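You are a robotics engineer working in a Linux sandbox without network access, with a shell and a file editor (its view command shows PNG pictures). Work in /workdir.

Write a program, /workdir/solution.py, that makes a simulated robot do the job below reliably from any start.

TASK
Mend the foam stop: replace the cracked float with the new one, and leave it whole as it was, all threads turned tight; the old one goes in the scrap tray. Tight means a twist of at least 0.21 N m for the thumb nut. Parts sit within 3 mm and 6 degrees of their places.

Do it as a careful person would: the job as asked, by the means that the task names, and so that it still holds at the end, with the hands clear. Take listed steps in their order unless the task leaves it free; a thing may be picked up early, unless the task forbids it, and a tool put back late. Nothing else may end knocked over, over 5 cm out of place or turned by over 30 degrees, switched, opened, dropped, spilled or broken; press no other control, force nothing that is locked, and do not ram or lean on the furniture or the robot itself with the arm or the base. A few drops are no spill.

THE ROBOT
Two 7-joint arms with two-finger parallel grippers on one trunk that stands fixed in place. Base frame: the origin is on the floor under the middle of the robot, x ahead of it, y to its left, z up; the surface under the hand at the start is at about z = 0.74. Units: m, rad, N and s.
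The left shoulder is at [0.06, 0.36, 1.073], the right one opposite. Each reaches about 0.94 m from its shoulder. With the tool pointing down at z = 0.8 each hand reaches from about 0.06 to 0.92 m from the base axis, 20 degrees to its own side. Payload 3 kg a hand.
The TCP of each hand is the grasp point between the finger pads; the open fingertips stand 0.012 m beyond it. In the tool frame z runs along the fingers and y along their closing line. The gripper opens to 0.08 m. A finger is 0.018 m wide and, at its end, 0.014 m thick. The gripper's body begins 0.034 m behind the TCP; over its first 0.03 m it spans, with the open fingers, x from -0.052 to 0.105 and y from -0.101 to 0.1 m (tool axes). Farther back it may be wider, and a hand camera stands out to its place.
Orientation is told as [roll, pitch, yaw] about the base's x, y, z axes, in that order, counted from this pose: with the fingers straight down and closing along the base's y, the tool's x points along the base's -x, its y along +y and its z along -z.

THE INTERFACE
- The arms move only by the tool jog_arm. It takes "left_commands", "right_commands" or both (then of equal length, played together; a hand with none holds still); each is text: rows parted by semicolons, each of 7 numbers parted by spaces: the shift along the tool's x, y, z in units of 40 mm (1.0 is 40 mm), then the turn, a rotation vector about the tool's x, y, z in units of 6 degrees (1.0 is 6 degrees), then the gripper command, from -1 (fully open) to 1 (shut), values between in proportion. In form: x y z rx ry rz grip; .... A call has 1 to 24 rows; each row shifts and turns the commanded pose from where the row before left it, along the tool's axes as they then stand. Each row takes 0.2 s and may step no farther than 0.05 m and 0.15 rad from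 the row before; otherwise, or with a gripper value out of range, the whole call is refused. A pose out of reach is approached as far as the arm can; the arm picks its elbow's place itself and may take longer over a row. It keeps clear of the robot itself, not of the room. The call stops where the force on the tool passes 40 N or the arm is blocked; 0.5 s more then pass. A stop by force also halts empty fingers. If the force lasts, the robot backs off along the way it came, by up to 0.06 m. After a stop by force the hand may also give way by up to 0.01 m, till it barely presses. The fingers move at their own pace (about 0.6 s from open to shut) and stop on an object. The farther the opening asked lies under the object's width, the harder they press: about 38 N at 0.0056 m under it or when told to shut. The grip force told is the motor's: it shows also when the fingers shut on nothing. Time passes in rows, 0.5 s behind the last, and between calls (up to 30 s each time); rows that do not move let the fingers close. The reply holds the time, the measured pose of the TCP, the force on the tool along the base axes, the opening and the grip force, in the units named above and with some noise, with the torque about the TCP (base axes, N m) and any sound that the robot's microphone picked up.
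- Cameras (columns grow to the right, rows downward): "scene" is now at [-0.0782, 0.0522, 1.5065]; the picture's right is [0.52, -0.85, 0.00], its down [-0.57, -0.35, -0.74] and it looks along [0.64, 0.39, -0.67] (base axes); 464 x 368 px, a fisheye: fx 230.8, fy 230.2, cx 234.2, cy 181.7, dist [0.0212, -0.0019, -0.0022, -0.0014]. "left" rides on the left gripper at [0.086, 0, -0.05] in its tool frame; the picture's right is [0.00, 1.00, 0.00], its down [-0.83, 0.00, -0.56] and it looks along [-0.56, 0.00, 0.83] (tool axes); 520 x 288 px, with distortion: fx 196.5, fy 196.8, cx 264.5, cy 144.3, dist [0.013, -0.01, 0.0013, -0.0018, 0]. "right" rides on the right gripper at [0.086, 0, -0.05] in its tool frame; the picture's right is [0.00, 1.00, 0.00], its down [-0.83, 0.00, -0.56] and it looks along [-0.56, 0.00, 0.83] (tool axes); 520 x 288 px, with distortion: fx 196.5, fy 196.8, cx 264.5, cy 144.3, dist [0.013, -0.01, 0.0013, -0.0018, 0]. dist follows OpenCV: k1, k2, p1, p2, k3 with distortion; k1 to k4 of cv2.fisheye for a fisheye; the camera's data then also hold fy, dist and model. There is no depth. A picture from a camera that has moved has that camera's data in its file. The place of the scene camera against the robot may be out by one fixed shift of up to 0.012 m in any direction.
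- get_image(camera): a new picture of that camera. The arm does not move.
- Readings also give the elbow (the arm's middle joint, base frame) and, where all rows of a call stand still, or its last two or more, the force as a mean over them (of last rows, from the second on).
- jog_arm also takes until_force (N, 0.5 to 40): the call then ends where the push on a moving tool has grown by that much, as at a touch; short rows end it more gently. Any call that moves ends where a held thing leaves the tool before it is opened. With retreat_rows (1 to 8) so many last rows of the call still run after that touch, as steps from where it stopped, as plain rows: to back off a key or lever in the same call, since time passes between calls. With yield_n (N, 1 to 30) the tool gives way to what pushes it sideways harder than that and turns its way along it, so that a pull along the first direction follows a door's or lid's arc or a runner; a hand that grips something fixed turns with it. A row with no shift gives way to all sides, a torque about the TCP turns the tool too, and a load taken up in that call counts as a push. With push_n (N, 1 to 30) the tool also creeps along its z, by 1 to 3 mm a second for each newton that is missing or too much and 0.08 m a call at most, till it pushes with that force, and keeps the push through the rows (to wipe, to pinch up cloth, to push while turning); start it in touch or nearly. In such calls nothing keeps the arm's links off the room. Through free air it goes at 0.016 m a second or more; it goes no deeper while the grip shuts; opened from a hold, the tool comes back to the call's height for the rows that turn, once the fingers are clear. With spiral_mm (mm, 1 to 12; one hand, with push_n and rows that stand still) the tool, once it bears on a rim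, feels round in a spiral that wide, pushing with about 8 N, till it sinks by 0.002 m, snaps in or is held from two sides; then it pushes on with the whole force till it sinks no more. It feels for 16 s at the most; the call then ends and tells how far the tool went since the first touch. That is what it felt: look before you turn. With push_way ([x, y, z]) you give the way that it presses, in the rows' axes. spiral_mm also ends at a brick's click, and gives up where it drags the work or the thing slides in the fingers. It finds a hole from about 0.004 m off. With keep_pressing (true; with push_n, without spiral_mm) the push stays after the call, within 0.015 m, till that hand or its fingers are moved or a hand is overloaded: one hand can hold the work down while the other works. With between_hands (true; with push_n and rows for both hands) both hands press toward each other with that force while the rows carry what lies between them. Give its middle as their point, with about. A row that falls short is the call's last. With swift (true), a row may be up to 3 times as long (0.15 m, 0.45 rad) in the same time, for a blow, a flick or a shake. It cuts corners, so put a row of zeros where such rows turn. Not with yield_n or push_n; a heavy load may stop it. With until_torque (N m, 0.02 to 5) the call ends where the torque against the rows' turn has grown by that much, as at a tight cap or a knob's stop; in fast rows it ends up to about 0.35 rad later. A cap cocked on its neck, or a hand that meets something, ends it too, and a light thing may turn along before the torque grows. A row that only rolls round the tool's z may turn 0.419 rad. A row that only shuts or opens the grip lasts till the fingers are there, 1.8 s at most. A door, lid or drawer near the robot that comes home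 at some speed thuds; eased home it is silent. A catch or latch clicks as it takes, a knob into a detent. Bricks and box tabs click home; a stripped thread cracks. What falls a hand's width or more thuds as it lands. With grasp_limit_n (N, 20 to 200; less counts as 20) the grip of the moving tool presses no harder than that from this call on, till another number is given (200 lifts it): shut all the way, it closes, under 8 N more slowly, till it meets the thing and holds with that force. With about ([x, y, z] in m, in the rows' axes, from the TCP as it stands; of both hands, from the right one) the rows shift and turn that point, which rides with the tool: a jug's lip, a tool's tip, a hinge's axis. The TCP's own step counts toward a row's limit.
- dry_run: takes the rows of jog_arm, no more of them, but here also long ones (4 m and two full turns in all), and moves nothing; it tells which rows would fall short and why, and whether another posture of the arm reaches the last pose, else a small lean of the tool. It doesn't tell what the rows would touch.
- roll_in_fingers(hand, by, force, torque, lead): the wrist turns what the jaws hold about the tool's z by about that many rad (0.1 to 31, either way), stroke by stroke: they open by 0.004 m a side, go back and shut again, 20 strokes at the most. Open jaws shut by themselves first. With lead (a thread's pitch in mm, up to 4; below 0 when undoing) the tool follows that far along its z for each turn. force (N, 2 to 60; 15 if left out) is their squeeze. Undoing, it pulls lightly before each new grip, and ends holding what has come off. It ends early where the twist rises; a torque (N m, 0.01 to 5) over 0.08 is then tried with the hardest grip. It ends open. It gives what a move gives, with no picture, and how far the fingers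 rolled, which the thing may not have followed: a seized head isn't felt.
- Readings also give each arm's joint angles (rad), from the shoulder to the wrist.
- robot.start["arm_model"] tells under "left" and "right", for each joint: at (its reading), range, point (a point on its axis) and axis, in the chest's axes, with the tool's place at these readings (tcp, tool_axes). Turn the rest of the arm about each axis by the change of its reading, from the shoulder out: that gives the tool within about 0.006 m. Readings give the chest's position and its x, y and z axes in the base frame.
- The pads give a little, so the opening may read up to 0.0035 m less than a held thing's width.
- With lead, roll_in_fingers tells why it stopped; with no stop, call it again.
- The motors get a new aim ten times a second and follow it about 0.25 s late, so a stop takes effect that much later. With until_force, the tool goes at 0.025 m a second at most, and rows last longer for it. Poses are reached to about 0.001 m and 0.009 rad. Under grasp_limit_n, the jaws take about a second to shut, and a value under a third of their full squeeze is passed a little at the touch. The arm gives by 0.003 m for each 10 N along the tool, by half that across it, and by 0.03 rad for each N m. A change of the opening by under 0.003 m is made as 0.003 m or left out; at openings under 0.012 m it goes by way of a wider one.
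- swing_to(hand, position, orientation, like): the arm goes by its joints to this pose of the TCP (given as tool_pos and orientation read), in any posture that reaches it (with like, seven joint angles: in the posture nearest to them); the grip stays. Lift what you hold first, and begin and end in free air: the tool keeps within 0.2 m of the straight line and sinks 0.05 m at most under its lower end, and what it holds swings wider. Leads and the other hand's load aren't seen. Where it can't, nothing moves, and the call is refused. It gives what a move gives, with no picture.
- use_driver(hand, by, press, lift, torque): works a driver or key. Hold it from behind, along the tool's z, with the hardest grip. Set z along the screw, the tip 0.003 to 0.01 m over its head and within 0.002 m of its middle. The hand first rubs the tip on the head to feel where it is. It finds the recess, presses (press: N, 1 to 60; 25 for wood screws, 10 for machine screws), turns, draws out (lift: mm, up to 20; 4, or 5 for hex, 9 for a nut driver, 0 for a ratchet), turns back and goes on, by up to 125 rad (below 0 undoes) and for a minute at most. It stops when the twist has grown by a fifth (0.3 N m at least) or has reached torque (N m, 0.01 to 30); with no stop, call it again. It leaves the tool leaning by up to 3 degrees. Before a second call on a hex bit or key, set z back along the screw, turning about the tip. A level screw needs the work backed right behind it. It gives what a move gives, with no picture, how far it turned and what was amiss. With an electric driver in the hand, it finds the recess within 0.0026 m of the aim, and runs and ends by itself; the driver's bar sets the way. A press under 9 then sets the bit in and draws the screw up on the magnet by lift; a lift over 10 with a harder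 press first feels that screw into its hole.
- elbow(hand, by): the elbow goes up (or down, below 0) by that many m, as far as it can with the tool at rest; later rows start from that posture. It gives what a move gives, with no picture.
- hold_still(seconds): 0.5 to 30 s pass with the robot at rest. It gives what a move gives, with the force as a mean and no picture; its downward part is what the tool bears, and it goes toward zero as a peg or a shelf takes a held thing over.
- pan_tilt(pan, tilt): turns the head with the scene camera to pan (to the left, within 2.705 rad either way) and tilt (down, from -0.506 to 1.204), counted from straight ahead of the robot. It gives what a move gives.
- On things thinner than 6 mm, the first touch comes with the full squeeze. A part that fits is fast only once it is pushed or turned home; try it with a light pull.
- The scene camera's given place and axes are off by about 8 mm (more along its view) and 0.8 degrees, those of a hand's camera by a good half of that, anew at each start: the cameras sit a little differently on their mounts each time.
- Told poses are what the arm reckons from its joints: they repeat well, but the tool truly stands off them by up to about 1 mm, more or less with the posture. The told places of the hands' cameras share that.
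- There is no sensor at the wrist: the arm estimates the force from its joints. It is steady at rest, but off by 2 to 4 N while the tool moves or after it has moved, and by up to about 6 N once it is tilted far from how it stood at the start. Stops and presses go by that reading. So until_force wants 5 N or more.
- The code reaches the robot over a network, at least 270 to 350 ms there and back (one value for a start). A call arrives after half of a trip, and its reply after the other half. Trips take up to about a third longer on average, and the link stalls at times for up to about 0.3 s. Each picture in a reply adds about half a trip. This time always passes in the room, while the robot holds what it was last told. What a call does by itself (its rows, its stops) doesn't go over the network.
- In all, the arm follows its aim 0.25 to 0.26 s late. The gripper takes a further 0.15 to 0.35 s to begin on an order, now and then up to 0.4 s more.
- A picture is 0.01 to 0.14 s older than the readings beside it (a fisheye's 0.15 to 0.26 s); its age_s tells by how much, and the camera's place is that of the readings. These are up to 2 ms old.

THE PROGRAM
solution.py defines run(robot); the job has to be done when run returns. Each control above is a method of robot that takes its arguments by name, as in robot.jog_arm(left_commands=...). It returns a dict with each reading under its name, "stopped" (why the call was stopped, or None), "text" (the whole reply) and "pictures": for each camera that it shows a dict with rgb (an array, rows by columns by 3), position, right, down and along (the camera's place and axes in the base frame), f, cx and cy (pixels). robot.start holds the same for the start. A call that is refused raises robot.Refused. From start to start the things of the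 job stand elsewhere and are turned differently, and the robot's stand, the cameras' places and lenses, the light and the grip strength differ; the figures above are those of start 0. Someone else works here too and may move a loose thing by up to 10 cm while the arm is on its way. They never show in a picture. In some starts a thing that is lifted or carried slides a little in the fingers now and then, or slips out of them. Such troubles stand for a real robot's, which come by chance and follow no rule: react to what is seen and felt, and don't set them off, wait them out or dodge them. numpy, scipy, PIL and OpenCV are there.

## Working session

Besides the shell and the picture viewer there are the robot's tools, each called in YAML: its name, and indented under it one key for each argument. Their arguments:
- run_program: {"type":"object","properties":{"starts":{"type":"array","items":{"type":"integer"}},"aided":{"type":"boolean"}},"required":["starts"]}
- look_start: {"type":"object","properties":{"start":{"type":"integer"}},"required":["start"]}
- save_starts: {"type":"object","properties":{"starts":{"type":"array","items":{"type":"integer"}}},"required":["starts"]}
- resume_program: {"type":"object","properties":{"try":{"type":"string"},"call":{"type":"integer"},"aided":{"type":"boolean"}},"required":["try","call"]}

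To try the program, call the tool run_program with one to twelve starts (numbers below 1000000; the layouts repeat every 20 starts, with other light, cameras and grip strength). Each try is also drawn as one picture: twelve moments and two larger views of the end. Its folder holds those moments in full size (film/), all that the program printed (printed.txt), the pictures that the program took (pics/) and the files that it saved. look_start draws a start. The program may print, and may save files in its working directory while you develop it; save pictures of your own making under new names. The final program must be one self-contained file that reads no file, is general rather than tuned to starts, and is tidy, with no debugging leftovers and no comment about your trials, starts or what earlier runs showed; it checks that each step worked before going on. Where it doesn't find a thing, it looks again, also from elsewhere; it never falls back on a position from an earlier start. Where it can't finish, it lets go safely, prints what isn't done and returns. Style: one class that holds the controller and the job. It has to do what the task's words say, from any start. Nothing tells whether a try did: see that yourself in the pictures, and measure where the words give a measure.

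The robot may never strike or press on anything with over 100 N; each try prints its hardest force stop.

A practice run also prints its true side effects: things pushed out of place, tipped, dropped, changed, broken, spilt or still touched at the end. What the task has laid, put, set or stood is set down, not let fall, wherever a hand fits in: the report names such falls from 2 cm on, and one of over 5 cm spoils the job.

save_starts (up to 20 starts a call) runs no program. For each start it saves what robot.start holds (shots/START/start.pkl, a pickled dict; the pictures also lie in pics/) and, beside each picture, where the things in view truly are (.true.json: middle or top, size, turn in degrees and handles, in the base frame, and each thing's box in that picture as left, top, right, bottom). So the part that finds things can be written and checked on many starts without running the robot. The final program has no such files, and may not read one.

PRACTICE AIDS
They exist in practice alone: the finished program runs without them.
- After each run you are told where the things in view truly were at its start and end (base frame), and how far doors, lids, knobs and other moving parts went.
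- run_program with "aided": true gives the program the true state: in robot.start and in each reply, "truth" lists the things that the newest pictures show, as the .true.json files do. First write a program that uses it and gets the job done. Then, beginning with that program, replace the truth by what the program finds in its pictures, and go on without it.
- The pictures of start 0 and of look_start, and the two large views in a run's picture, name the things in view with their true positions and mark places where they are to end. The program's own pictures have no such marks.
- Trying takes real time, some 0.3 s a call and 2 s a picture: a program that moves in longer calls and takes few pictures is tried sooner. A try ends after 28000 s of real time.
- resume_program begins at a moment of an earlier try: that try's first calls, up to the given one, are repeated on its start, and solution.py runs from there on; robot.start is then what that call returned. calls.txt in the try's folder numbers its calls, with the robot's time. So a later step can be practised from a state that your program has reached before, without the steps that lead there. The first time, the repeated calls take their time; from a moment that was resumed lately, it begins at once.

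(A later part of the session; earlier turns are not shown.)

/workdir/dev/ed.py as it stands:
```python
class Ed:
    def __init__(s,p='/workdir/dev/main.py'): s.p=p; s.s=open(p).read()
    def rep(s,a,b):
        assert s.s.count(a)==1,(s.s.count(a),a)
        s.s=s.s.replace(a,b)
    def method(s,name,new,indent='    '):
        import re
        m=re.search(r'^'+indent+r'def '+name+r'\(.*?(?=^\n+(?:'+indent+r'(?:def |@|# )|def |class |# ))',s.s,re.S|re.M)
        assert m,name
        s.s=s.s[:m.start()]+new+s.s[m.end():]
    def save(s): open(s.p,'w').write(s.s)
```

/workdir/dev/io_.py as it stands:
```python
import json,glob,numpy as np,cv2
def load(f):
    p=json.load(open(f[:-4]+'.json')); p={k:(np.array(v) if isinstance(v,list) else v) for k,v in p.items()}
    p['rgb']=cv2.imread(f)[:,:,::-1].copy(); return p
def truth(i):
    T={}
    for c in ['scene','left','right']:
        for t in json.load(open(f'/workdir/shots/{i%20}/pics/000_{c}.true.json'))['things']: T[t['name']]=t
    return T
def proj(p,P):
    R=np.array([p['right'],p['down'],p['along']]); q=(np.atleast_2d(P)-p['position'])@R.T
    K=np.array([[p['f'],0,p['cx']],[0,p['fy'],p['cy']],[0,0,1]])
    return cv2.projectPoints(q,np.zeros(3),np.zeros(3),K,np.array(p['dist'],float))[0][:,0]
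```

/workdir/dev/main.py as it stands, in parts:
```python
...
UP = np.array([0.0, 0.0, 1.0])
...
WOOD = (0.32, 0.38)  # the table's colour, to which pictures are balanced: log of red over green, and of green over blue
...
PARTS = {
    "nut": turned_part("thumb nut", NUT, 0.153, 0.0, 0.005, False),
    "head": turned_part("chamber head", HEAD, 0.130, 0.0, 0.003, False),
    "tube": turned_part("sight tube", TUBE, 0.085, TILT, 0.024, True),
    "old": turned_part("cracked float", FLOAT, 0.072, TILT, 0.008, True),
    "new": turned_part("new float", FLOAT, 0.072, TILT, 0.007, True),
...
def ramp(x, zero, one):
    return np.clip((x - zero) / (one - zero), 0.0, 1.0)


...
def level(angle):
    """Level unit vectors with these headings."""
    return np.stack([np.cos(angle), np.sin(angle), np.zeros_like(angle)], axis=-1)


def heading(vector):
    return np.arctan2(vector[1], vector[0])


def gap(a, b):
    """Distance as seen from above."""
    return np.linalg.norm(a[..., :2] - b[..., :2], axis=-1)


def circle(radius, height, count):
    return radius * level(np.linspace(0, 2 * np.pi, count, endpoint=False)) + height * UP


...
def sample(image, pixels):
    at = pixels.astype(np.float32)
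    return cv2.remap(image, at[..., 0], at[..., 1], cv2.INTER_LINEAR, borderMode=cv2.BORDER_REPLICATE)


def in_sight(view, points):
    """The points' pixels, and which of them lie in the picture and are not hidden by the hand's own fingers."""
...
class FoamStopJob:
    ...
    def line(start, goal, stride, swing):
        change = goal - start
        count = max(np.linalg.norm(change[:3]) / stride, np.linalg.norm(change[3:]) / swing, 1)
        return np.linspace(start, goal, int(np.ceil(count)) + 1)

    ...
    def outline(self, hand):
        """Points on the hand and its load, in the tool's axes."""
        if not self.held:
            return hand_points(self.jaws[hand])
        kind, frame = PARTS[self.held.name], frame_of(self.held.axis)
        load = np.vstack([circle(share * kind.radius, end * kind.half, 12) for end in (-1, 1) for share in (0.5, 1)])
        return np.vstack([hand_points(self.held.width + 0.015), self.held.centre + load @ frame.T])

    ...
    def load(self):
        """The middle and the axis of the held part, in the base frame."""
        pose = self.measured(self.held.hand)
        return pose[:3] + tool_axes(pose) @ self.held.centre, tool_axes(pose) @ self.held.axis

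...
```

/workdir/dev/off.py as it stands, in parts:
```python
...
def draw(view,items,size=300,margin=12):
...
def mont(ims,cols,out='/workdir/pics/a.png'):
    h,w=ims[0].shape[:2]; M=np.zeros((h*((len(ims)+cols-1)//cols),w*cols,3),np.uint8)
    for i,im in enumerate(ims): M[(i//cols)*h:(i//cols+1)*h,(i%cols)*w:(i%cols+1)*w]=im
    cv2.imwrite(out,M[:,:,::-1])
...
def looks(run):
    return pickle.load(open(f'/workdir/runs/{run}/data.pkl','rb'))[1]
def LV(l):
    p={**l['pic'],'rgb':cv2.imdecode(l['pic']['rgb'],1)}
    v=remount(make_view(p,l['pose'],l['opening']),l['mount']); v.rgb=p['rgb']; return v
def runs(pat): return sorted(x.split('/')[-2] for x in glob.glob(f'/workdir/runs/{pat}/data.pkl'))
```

```bash
cd /workdir/dev && cat > t20.py <<'EOF'
from off import *
D=pickle.load(open('cand0.pkl','rb'))+pickle.load(open('cand1.pkl','rb'))
def sect(d,n,only=False,fold=False):
    a=d['ang'].astype(float); L=d['length'].astype(float)*(d['outline'] if only else 1); h=d['hit'].astype(float)
    k=((a%(2*np.pi))/(2*np.pi)*n).astype(int)%n
    tot=np.bincount(k,L,n); return (np.bincount(k,L*h,n)/np.maximum(tot,1e-9))[tot>0]
def kern(d,kappa,only=False):
    a=d['ang'].astype(float); L=d['length'].astype(float)*(d['outline'] if only else 1); h=d['hit'].astype(float)
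    K=np.maximum(np.cos(a[None]-np.arange(8)[:,None]*np.pi/4),0)**kappa*L
    return K@h/np.maximum(K.sum(1),1e-9)
V={'now':lambda f:f['s'],
 'k4 mean':lambda f:kern(f['d'],4).mean(),
 'k4 out':lambda f:kern(f['d'],4,True).mean(),
 'k4 sqrt':lambda f:np.sqrt(kern(f['d'],4)).mean()**2,
 'k4 low':lambda f:np.sort(kern(f['d'],4))[:4].mean(),
 'k8 low':lambda f:np.sort(kern(f['d'],8))[:4].mean(),
 'k8 low6':lambda f:np.sort(kern(f['d'],8))[:6].mean(),
 'k4 outlow':lambda f:np.sort(kern(f['d'],4,True))[:4].mean(),
}
for name in PARTS:
    print(name)
    for vn,fn in V.items():
        T=[];F=[]
        for r in D:
            if r['name']!=name: continue
            c=np.array(r['t']['centre']); fs=[f for f in r['fits'] if f['d']]
            if r['vis'] and not r['onrod'] and 0.13<r['dist']<0.36 and c[2]>0.7: T.append(max([fn(f) for f in fs if gap(f['c'],c)<0.006]+[0]))
            F.append(max([fn(f) for f in fs if gap(f['c'],c)>0.03]+[0]))
        T=np.sort(T);F=np.sort(F)[::-1]; T0=T[T>0]
        print(f'  {vn:10s} n {len(T)} none {np.sum(T==0)} true low',np.percentile(T0,[2,5,10,25,50]).round(2),'false top',F[[0,1,2,4,9,19]].round(2))
EOF
python t20.py
```

```text
nut
  now        n 62 none 0 true low [0.26 0.4  0.49 0.68 0.77] false top [0.31 0.27 0.22 0.   0.   0.  ]
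  k4 mean    n 62 none 0 true low [0.26 0.37 0.48 0.67 0.78] false top [0.32 0.3  0.27 0.   0.   0.  ]
  k4 out     n 62 none 0 true low [0.05 0.22 0.39 0.6  0.75] false top [0.33 0.31 0.3  0.   0.   0.  ]
  k4 sqrt    n 62 none 0 true low [0.26 0.34 0.46 0.66 0.77] false top [0.31 0.26 0.23 0.   0.   0.  ]
  k4 low     n 62 none 0 true low [0.2  0.28 0.32 0.54 0.7 ] false top [0.23 0.14 0.12 0.   0.   0.  ]
  k8 low     n 62 none 0 true low [0.2  0.27 0.29 0.54 0.69] false top [0.22 0.11 0.11 0.   0.   0.  ]
  k8 low6    n 62 none 0 true low [0.23 0.3  0.36 0.61 0.74] false top [0.25 0.22 0.17 0.   0.   0.  ]
  k4 outlow  n 62 none 0 true low [0.01 0.04 0.22 0.41 0.6 ] false top [0.15 0.15 0.11 0.   0.   0.  ]
head
  now        n 38 none 0 true low [0.34 0.38 0.64 0.76 0.81] false top [0.52 0.48 0.48 0.47 0.4  0.38]
  k4 mean    n 38 none 0 true low [0.33 0.37 0.65 0.77 0.84] false top [0.53 0.41 0.41 0.4  0.39 0.33]
  k4 out     n 38 none 0 true low [0.34 0.39 0.5  0.67 0.75] false top [0.46 0.46 0.45 0.44 0.4  0.35]
  k4 sqrt    n 38 none 0 true low [0.32 0.36 0.64 0.76 0.83] false top [0.5  0.38 0.38 0.37 0.36 0.31]
  k4 low     n 38 none 0 true low [0.21 0.25 0.53 0.68 0.73] false top [0.41 0.28 0.28 0.28 0.26 0.23]
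  k8 low     n 38 none 0 true low [0.19 0.23 0.52 0.66 0.73] false top [0.41 0.27 0.27 0.26 0.25 0.22]
  k8 low6    n 38 none 0 true low [0.25 0.31 0.58 0.71 0.8 ] false top [0.44 0.33 0.33 0.32 0.3  0.26]
  k4 outlow  n 38 none 0 true low [0.17 0.22 0.31 0.46 0.6 ] false top [0.31 0.3  0.28 0.27 0.24 0.2 ]
tube
  now        n 27 none 4 true low [0.73 0.75 0.77 0.79 0.82] false top [0.35 0.34 0.32 0.31 0.29 0.24]
  k4 mean    n 27 none 4 true low [0.73 0.75 0.77 0.79 0.82] false top [0.38 0.36 0.35 0.34 0.31 0.26]
  k4 out     n 27 none 4 true low [0.73 0.75 0.77 0.79 0.82] false top [0.38 0.36 0.35 0.34 0.31 0.26]
  k4 sqrt    n 27 none 4 true low [0.73 0.74 0.77 0.79 0.82] false top [0.32 0.3  0.28 0.27 0.23 0.22]
  k4 low     n 27 none 4 true low [0.63 0.64 0.68 0.74 0.77] false top [0.18 0.18 0.18 0.17 0.15 0.11]
  k8 low     n 27 none 4 true low [0.6  0.62 0.66 0.73 0.76] false top [0.19 0.18 0.17 0.16 0.14 0.1 ]
  k8 low6    n 27 none 4 true low [0.67 0.69 0.73 0.76 0.78] false top [0.26 0.25 0.23 0.21 0.19 0.16]
  k4 outlow  n 27 none 4 true low [0.63 0.64 0.68 0.74 0.77] false top [0.18 0.18 0.18 0.17 0.15 0.11]
old
  now        n 40 none 14 true low [0.25 0.25 0.33 0.46 0.55] false top [0.48 0.41 0.41 0.39 0.37 0.33]
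  k4 mean    n 40 none 14 true low [0.25 0.26 0.34 0.46 0.55] false top [0.42 0.37 0.37 0.35 0.29 0.26]
  k4 out     n 40 none 14 true low [0.2  0.25 0.35 0.49 0.7 ] false top [0.46 0.44 0.44 0.42 0.3  0.22]
  k4 sqrt    n 40 none 14 true low [0.24 0.24 0.32 0.45 0.55] false top [0.37 0.36 0.35 0.31 0.27 0.24]
  k4 low     n 40 none 14 true low [0.14 0.16 0.25 0.37 0.45] false top [0.27 0.26 0.25 0.25 0.2  0.16]
  k8 low     n 40 none 14 true low [0.13 0.14 0.24 0.36 0.45] false top [0.25 0.25 0.24 0.22 0.19 0.15]
  k8 low6    n 40 none 14 true low [0.18 0.19 0.29 0.4  0.49] false top [0.32 0.31 0.3  0.29 0.23 0.19]
  k4 outlow  n 40 none 14 true low [0.06 0.09 0.14 0.22 0.57] false top [0.23 0.23 0.22 0.19 0.12 0.08]
new
  now        n 32 none 1 true low [0.41 0.48 0.53 0.63 0.7 ] false top [0.56 0.51 0.5  0.5  0.41 0.31]
  k4 mean    n 32 none 1 true low [0.39 0.47 0.53 0.62 0.68] false top [0.47 0.43 0.43 0.43 0.33 0.23]
  k4 out     n 32 none 1 true low [0.28 0.41 0.68 0.85 0.89] false top [0.54 0.52 0.52 0.49 0.41 0.26]
  k4 sqrt    n 32 none 1 true low [0.38 0.45 0.51 0.62 0.67] false top [0.43 0.42 0.4  0.39 0.3  0.21]
  k4 low     n 32 none 1 true low [0.3  0.35 0.39 0.55 0.64] false top [0.35 0.3  0.29 0.25 0.22 0.12]
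  k8 low     n 32 none 1 true low [0.29 0.34 0.38 0.54 0.63] false top [0.35 0.27 0.26 0.22 0.19 0.11]
  k8 low6    n 32 none 1 true low [0.34 0.4  0.47 0.58 0.64] false top [0.39 0.38 0.35 0.32 0.27 0.17]
  k4 outlow  n 32 none 1 true low [0.18 0.25 0.51 0.76 0.86] false top [0.41 0.32 0.3  0.3  0.21 0.08]
```

```bash
cd /workdir/dev && cat > t21.py <<'EOF'
from off import *
exec(open('t20.py').read().split('V={')[0])
fn=lambda f:np.sort(kern(f['d'],8))[:5].mean()
ims=[]; LL={}
def view(r):
    if r['run'] not in LL: LL[r['run']]=looks(r['run'])
    return LV(LL[r['run']][r['i']])
def lab(im,s): cv2.putText(im,s,(2,12),0,0.4,(255,255,0),1); return im
for name,n in (('head',4),('new',4),('old',4)):
    F=[]
    for r in D:
        if r['name']!=name: continue
        c=np.array(r['t']['centre']); fs=[f for f in r['fits'] if f['d'] and gap(f['c'],c)>0.03]
        if fs: F.append((max(fs,key=fn),r))
    for f,r in sorted(F,key=lambda a:-fn(a[0]))[:n]:
        ims.append(lab(draw(view(r),[(name,f['c'],f['a'])],220,25),f'F {name} {fn(f):.2f} {r["run"][:3]}_{r["run"][-2:]} {r["i"]}'))
for name in PARTS:
    for r in D:
        c=np.array(r['t']['centre']); fs=[f for f in r['fits'] if f['d']]
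        if r['name']==name and r['vis'] and not r['onrod'] and 0.13<r['dist']<0.36 and c[2]>0.7:
            s=max([fn(f) for f in fs if gap(f['c'],c)<0.006]+[0])
            if s<0.33: ims.append(lab(draw(view(r),[(name,c,UP)],220,25),f'T {name} {s:.2f} {r["run"][:3]}_{r["run"][-2:]} {r["i"]} t{r["t"]["tilt"]}'))
print(len(ims)); mont(ims[:48],8)
EOF
python t21.py
```

```text
45
```

View /workdir/pics/a.png

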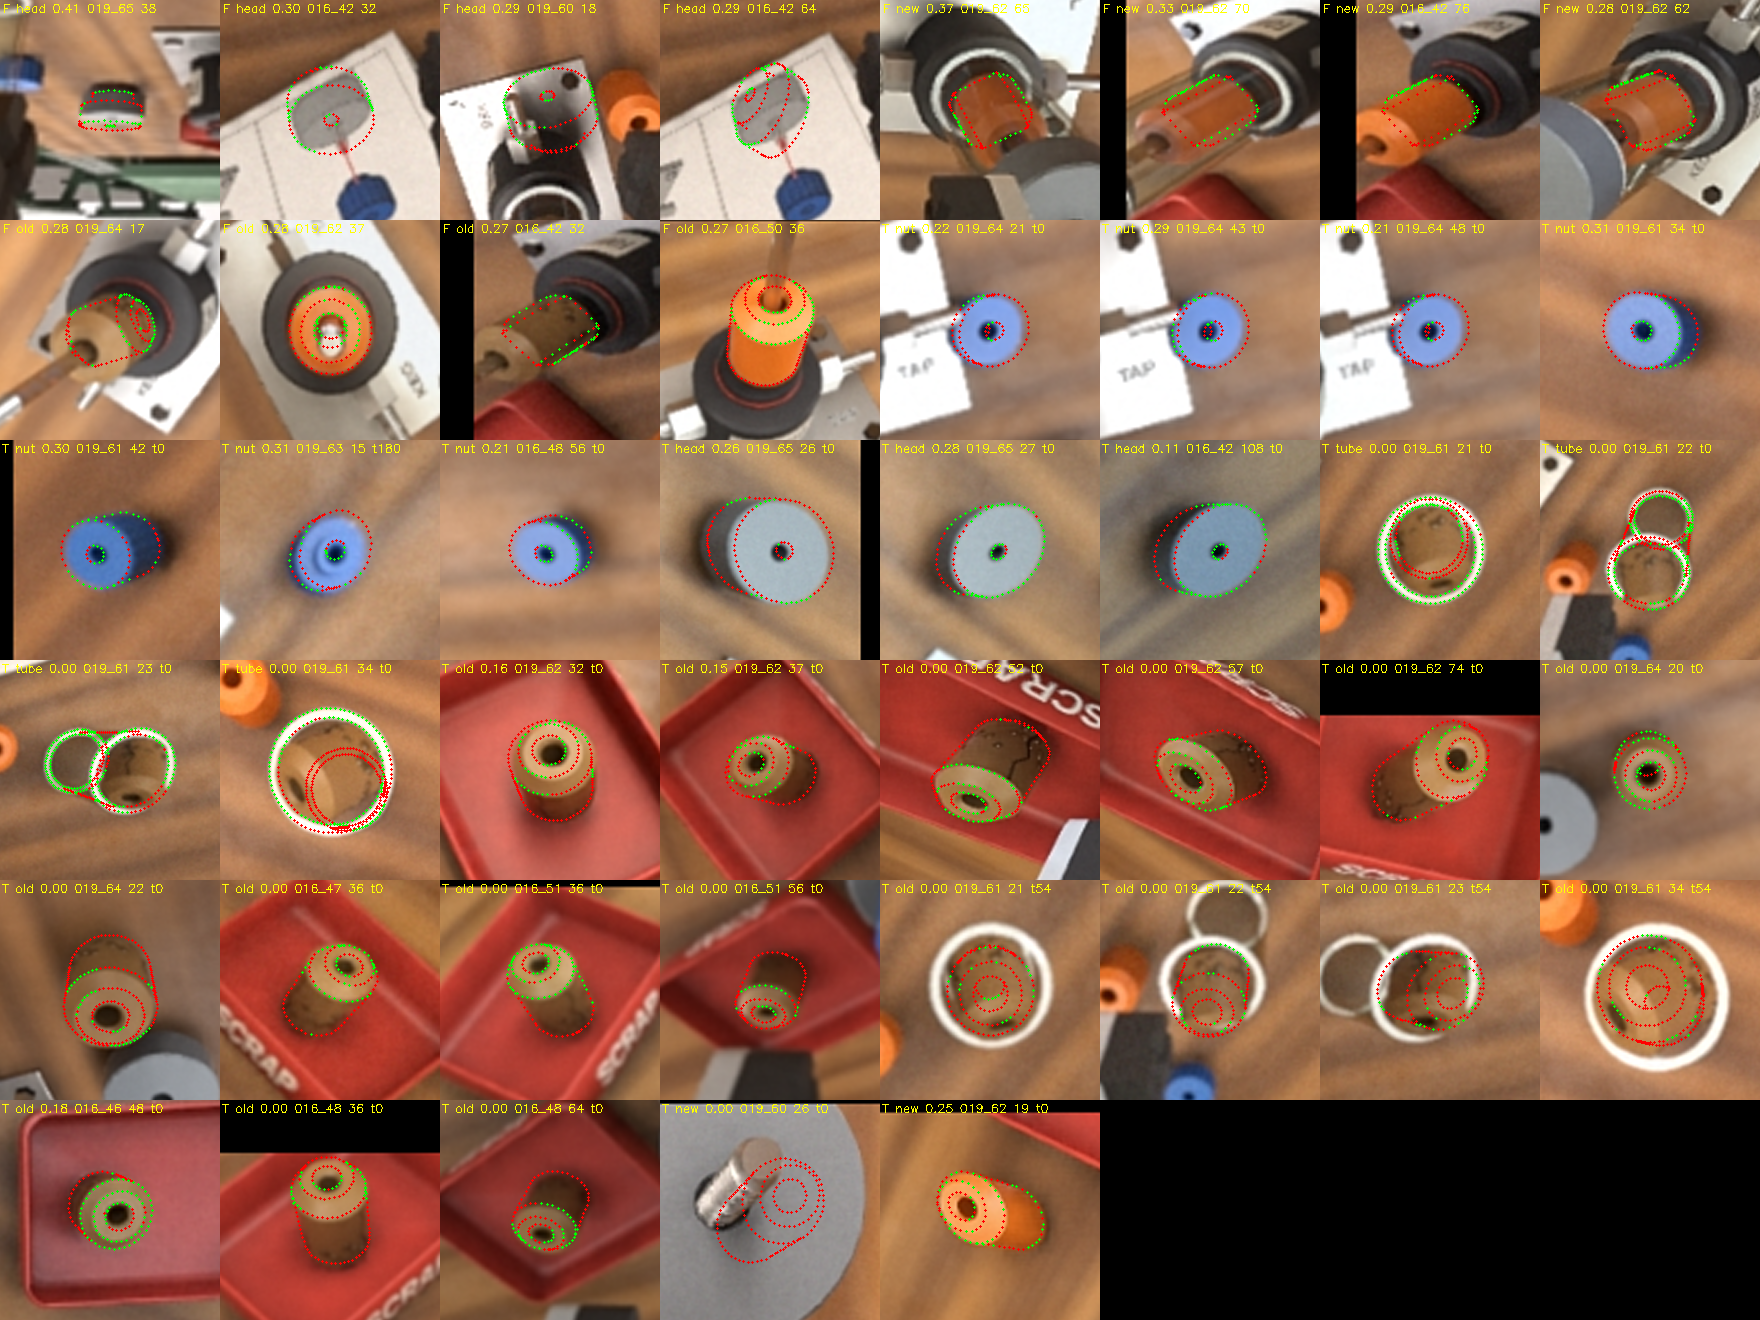

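```bash
cd /workdir/dev && cat > t22.py <<'EOF'
from off import *
import collections
S=collections.defaultdict(list)
def abv(rgb):
    soft=cv2.GaussianBlur(rgb.astype(np.float32),(0,0),0.8); log=np.log(soft+8)
    a,b,value=log[...,0]-log[...,1],log[...,1]-log[...,2],soft.max(2)
    warm=(a+b>0.2)&(np.abs(a-b)<0.25)
    if warm.mean()>0.1: a,b=a+WOOD[0]-np.median(a[warm]),b+WOOD[1]-np.median(b[warm])
    return np.dstack([a,b,np.log(value/np.median(value[warm]))]).astype(np.float32)
for run in runs('019_*')+runs('016_*'):
    for i,l in enumerate(looks(run)):
        if l['step']<2 or i%2: continue
        v=LV(l); im=abv(v.rgb)
        def add(k,P):
            px,seen=in_sight(v,P)
            if seen.all(): S[k].append(sample(im,px[None])[0])
        for name in ('old','new'):
            t=l['truth'].get(name)
            if not t or t['tilt'] not in (0,180) or t['centre'][2]>0.77: continue
            c=np.array(t['centre'])
            if np.linalg.norm(c-v.eye)>0.33: continue
            where='tray' if c[2]>0.761 else 'wood'
            add(name+' top '+where,c+circle(0.0115,0.019,8))
            if gap(c,v.eye)>0.6*(v.eye[2]-c[2]):
                h=heading(v.eye-c); add(name+' flank '+where,np.array([c+0.017*level(np.array(h+d))+z*UP for d in (-0.7,0,0.7) for z in (-0.006,0.004)]))
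            if where=='tray' and name=='old': add('tray',c+0.03*level(heading(v.eye-c)+np.array([-1.,0,1]))-0.019*UP)
            if where=='wood': add('wood near',c+0.024*level(heading(v.eye-c)+np.array([-1.,0,1]))-0.019*UP)
M=np.full((800,1600,3),255,np.uint8); cols=[(200,0,0),(0,150,0),(0,0,255),(255,140,0),(160,0,200),(0,190,190),(90,90,90),(0,0,0),(255,0,255),(150,150,0)]
for n,(k,x) in enumerate(sorted(S.items())):
    x=np.concatenate(x); print(k,len(x),'a',np.percentile(x[:,0],[5,50,95]).round(2),'b',np.percentile(x[:,1],[5,50,95]).round(2),'v',np.percentile(x[:,2],[5,50,95]).round(2))
    cv2.putText(M,k,(600,20+20*n),0,0.5,cols[n],1)
    for p in x[np.random.permutation(len(x))[:400]]:
        cv2.circle(M,(int(p[0]*600),int(760-p[1]*600)),2,cols[n],-1); cv2.circle(M,(int(800+p[0]*600),int(300-p[2]*300)),2,cols[n],-1)
for g in np.arange(0,1.3,0.2): cv2.line(M,(int(g*600),750),(int(g*600),770),(0,0,0)); cv2.line(M,(0,int(760-g*600)),(15,int(760-g*600)),(0,0,0))
cv2.imwrite('/workdir/pics/a.png',M[...,::-1])
EOF
python t22.py
```

```text
new flank wood 174 a [0.07 0.75 0.83] b [0.11 1.06 1.24] v [-0.41 -0.07  0.18]
new top wood 504 a [0.34 0.52 0.64] b [0.44 0.65 0.88] v [0.15 0.39 0.5 ]
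old flank tray 276 a [0.35 0.49 0.71] b [0.32 0.51 0.58] v [-0.86 -0.52 -0.23]
old top tray 408 a [0.22 0.3  0.71] b [0.23 0.43 0.53] v [-0.35  0.03  0.17]
old top wood 16 a [0.25 0.27 0.31] b [0.36 0.42 0.49] v [-0.09 -0.05 -0.  ]
tray 201 a [0.61 0.92 1.07] b [0.07 0.18 0.24] v [-0.18  0.07  0.25]
wood near 207 a [0.07 0.31 0.39] b [0.11 0.32 0.46] v [-0.47 -0.22  0.  ]
```

View /workdir/pics/a.png

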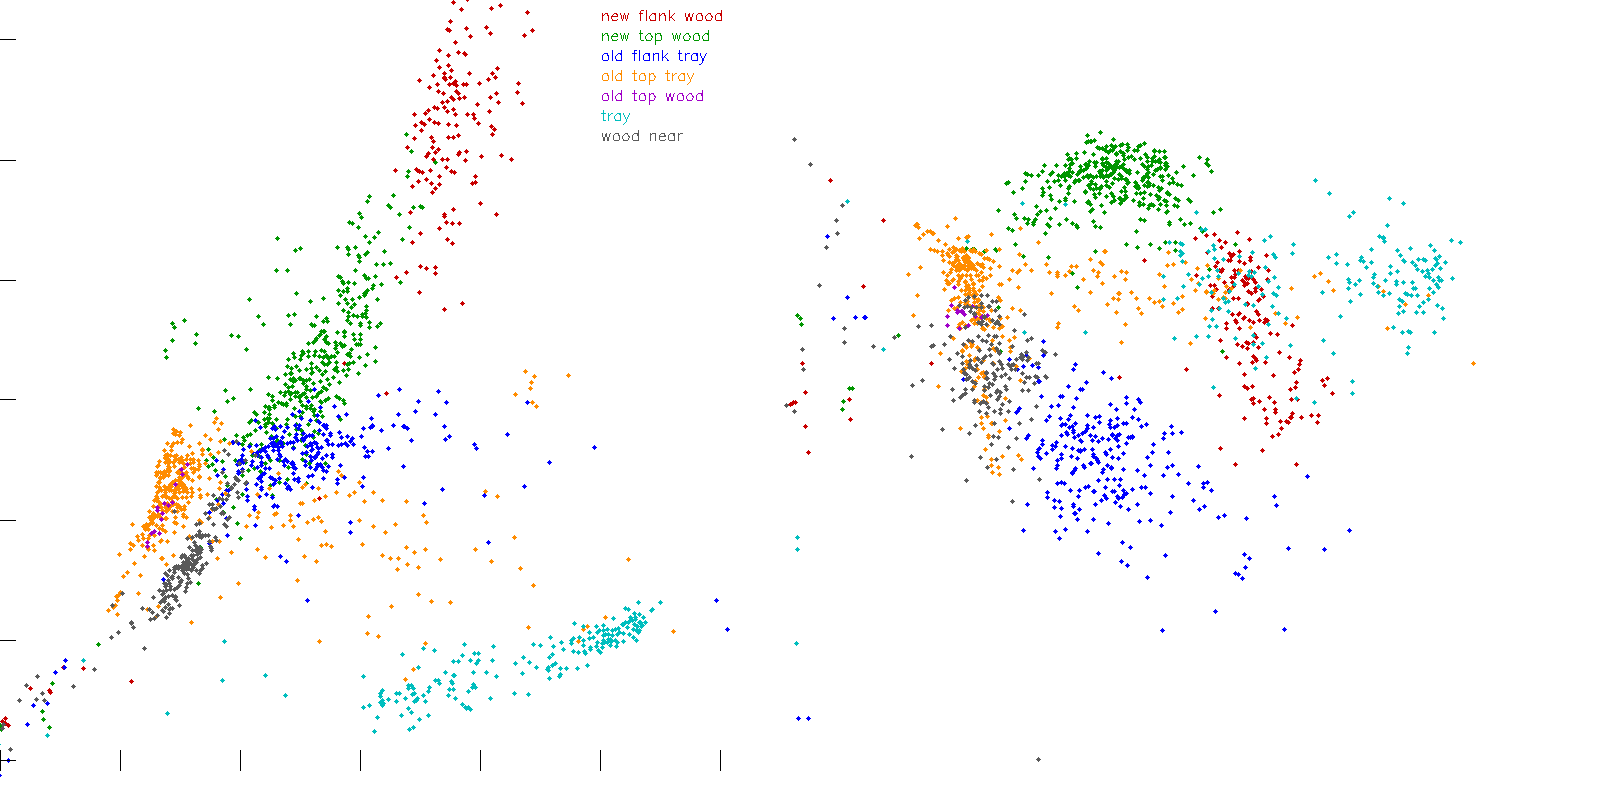

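```bash
cd /workdir/dev && cp main.py main_019.py && python - <<'EOF'
from ed import Ed
e = Ed()
e.rep('''    if warm.mean() > 0.1:
        a, b = a + WOOD[0] - np.median(a[warm]), b + WOOD[1] - np.median(b[warm])
''', '''    shade = np.ones_like(value)
    if warm.mean() > 0.1:
        a, b = a + WOOD[0] - np.median(a[warm]), b + WOOD[1] - np.median(b[warm])
        shade = value / np.median(value[warm])
    lit_cork = ramp(b - a, -0.14, 0.21) * ramp(a + b, 0.2, 0.35) * ramp(np.minimum(a, b - 0.1), 0.5, 0.4)
    shaded_cork = ramp(a, 0.35, 0.45) * ramp(b, 0.3, 0.42) * ramp(b, 0.75, 0.65) * ramp(shade, 0.95, 0.75)
''')
e.rep('''        "old": ramp(b - a, -0.14, 0.21) * ramp(a + b, 0.2, 0.35) * ramp(np.minimum(a, b - 0.1), 0.5, 0.4),
''', '''        "old": np.maximum(lit_cork, shaded_cork),
''')
e.rep('''    offsets = np.arange(-reach - 1.5, reach + 1.6, 0.5)
''', '''    offsets = np.arange(-reach - 2.5, reach + 2.6, 0.5)
''')
e.rep('''    slope = np.linalg.norm(lab[:, 4:-2] - lab[:, 2:-4], axis=2)
    gate = np.where(outline[:, None], np.clip(cue[:, :-6] - 0.8 * cue[:, 6:], 0, 1),
                    np.maximum(cue[:, :-6], cue[:, 6:]))
    offsets = offsets[3:-3]
''', '''    slope = np.linalg.norm(lab[:, 6:-4] - lab[:, 4:-6], axis=2)
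    inner, outer = np.maximum(cue[:, :-10], cue[:, 2:-8]), cue[:, 8:-2]
    gate = np.where(outline[:, None], np.clip(inner - 0.8 * outer, 0, 1), np.maximum(inner, outer))
    offsets = offsets[5:-5]
''')
e.save()
EOF
export OMP_NUM_THREADS=1 OPENBLAS_NUM_THREADS=1; time (python t19.py 0 & python t19.py 1; wait); python t20.py; python t21.py; cat t13.py
```

```text
nut
  now        n 62 none 0 true low [0.41 0.6  0.72 0.82 0.86] false top [0.31 0.27 0.22 0.2  0.   0.  ]
  k4 mean    n 62 none 0 true low [0.4  0.61 0.76 0.83 0.87] false top [0.33 0.31 0.28 0.16 0.   0.  ]
  k4 out     n 62 none 0 true low [0.23 0.51 0.78 0.84 0.9 ] false top [0.35 0.35 0.31 0.11 0.   0.  ]
  k4 sqrt    n 62 none 0 true low [0.39 0.6  0.75 0.82 0.86] false top [0.3  0.29 0.24 0.09 0.   0.  ]
  k4 low     n 62 none 0 true low [0.29 0.49 0.61 0.73 0.8 ] false top [0.22 0.14 0.14 0.01 0.   0.  ]
  k8 low     n 62 none 0 true low [0.29 0.48 0.6  0.73 0.79] false top [0.21 0.13 0.13 0.   0.   0.  ]
  k8 low6    n 62 none 0 true low [0.33 0.53 0.69 0.79 0.84] false top [0.25 0.24 0.19 0.05 0.   0.  ]
  k4 outlow  n 62 none 0 true low [0.12 0.33 0.65 0.75 0.86] false top [0.16 0.16 0.14 0.   0.   0.  ]
head
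  now        n 38 none 0 true low [0.33 0.56 0.7  0.77 0.83] false top [0.59 0.56 0.49 0.47 0.42 0.37]
  k4 mean    n 38 none 0 true low [0.34 0.57 0.73 0.78 0.85] false top [0.56 0.43 0.42 0.4  0.39 0.34]
  k4 out     n 38 none 0 true low [0.35 0.47 0.6  0.69 0.77] false top [0.49 0.46 0.46 0.45 0.42 0.36]
  k4 sqrt    n 38 none 0 true low [0.33 0.57 0.72 0.78 0.85] false top [0.56 0.39 0.38 0.37 0.35 0.32]
  k4 low     n 38 none 0 true low [0.24 0.49 0.59 0.69 0.77] false top [0.46 0.29 0.28 0.28 0.26 0.23]
  k8 low     n 38 none 0 true low [0.22 0.47 0.59 0.68 0.77] false top [0.44 0.28 0.27 0.26 0.24 0.22]
  k8 low6    n 38 none 0 true low [0.29 0.53 0.67 0.73 0.82] false top [0.49 0.34 0.33 0.33 0.3  0.26]
  k4 outlow  n 38 none 0 true low [0.19 0.28 0.37 0.51 0.62] false top [0.31 0.3  0.29 0.28 0.25 0.21]
tube
  now        n 27 none 4 true low [0.73 0.75 0.77 0.79 0.82] false top [0.35 0.35 0.33 0.32 0.29 0.24]
  k4 mean    n 27 none 4 true low [0.73 0.74 0.77 0.79 0.82] false top [0.39 0.36 0.36 0.34 0.31 0.26]
  k4 out     n 27 none 4 true low [0.73 0.74 0.77 0.79 0.82] false top [0.39 0.36 0.36 0.34 0.31 0.26]
  k4 sqrt    n 27 none 4 true low [0.73 0.74 0.77 0.79 0.82] false top [0.33 0.31 0.28 0.28 0.24 0.23]
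  k4 low     n 27 none 4 true low [0.63 0.64 0.68 0.74 0.77] false top [0.24 0.2  0.2  0.19 0.17 0.12]
  k8 low     n 27 none 4 true low [0.6  0.62 0.66 0.73 0.76] false top [0.22 0.19 0.19 0.18 0.16 0.11]
  k8 low6    n 27 none 4 true low [0.67 0.69 0.73 0.76 0.78] false top [0.27 0.25 0.24 0.22 0.2  0.17]
  k4 outlow  n 27 none 4 true low [0.63 0.64 0.68 0.74 0.77] false top [0.24 0.2  0.2  0.19 0.17 0.12]
old
  now        n 40 none 8 true low [0.4  0.47 0.52 0.59 0.65] false top [0.51 0.49 0.48 0.43 0.39 0.36]
  k4 mean    n 40 none 8 true low [0.4  0.47 0.51 0.6  0.65] false top [0.51 0.47 0.47 0.41 0.37 0.3 ]
  k4 out     n 40 none 8 true low [0.54 0.65 0.72 0.8  0.86] false top [0.63 0.56 0.54 0.5  0.48 0.3 ]
  k4 sqrt    n 40 none 8 true low [0.4  0.47 0.5  0.59 0.65] false top [0.5  0.47 0.44 0.4  0.36 0.28]
  k4 low     n 40 none 8 true low [0.31 0.38 0.41 0.45 0.56] false top [0.43 0.41 0.34 0.31 0.27 0.2 ]
  k8 low     n 40 none 8 true low [0.29 0.37 0.4  0.45 0.55] false top [0.43 0.4  0.32 0.3  0.26 0.2 ]
  k8 low6    n 40 none 8 true low [0.36 0.43 0.45 0.52 0.61] false top [0.45 0.45 0.38 0.34 0.31 0.24]
  k4 outlow  n 40 none 8 true low [0.33 0.47 0.56 0.71 0.79] false top [0.5  0.35 0.34 0.31 0.25 0.11]
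new
  now        n 32 none 1 true low [0.38 0.46 0.54 0.63 0.69] false top [0.57 0.52 0.51 0.49 0.41 0.3 ]
  k4 mean    n 32 none 1 true low [0.36 0.46 0.54 0.62 0.69] false top [0.49 0.43 0.43 0.42 0.33 0.24]
  k4 out     n 32 none 1 true low [0.26 0.42 0.7  0.85 0.89] false top [0.55 0.53 0.53 0.48 0.42 0.26]
  k4 sqrt    n 32 none 1 true low [0.34 0.45 0.52 0.62 0.68] false top [0.44 0.43 0.4  0.38 0.3  0.21]
  k4 low     n 32 none 1 true low [0.28 0.35 0.41 0.55 0.64] false top [0.37 0.34 0.31 0.25 0.22 0.12]
  k8 low     n 32 none 1 true low [0.26 0.34 0.4  0.54 0.63] false top [0.36 0.3  0.3  0.25 0.19 0.1 ]
  k8 low6    n 32 none 1 true low [0.3  0.4  0.49 0.58 0.66] false top [0.4  0.39 0.34 0.34 0.28 0.15]
  k4 outlow  n 32 none 1 true low [0.18 0.26 0.54 0.76 0.83] false top [0.42 0.34 0.31 0.29 0.22 0.08]
31
# scores of fits from the true pose
from off import *
import collections
R=collections.defaultdict(list)
rng=np.random.default_rng(0)
for run in runs(sys.argv[1]):
    L=looks(run); j=J(run,2)
    for i,l in enumerate(L):
        if l['step']<2: continue
        v=None
        for name in PARTS:
            t=l['truth'].get(name)
            if not t or t['tilt']>3: continue
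            c=np.array(t['centre'])
            v=v or LV(l)
            held=l['held'] and l['held']['name']==name
            if not in_sight(v,c[None]+PARTS[name].half*UP)[1][0] or np.linalg.norm(c-v.eye)>0.4: continue
            onrod=gap(c,j.rod['right'])<0.01
            if onrod and not held and l['step'] not in {'new':[6],'tube':[7],'head':[8],'nut':[9,10],'old':[5]}[name]: continue
            if l['held'] and not held: continue
            d=np.linalg.norm(c-v.eye)
            f=fit_part(v,name,c+rng.normal(0,0.001,3)*[1,1,0]+(j.rod[l['hand']][2]-0.74)*UP,UP,(0.01,0.01,0.003,0.01,0.01,0.01)) if held else j.fit_resting(v,name,c+rng.normal(0,0.001,3)*[1,1,0]+(j.table-0.74)*UP,UP)
            k='held' if held else ('rod' if onrod else 'table')+('_grip' if np.linalg.norm(c-v.tcp)<0.035 else '_near' if d<0.22 else '_far')
            R[name,k].append((f.score,*(1000*(f.centre-c)),run,i))
for k in sorted(R):
    A=np.array([r[:4] for r in R[k]]); o=np.argsort(A[:,0])
    print('%-5s %-11s n=%3d score pct0/10/50'%(*k,len(A)),np.percentile(A[:,0],[0,10,50]).round(2),'xy rms %.1f max %.1f z mean %.1f sd %.1f'%(np.sqrt((A[:,1:3]**2).sum(1).mean()),np.hypot(A[:,1],A[:,2]).max(),A[:,3].mean(),A[:,3].std()),[(R[k][i][4][-2:],R[k][i][5]) for i in o[:3]])
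pickle.dump(dict(R),open('/tmp/R.pkl','wb'))
real	2m18.563s
user	4m25.864s
sys	0m0.373s
```

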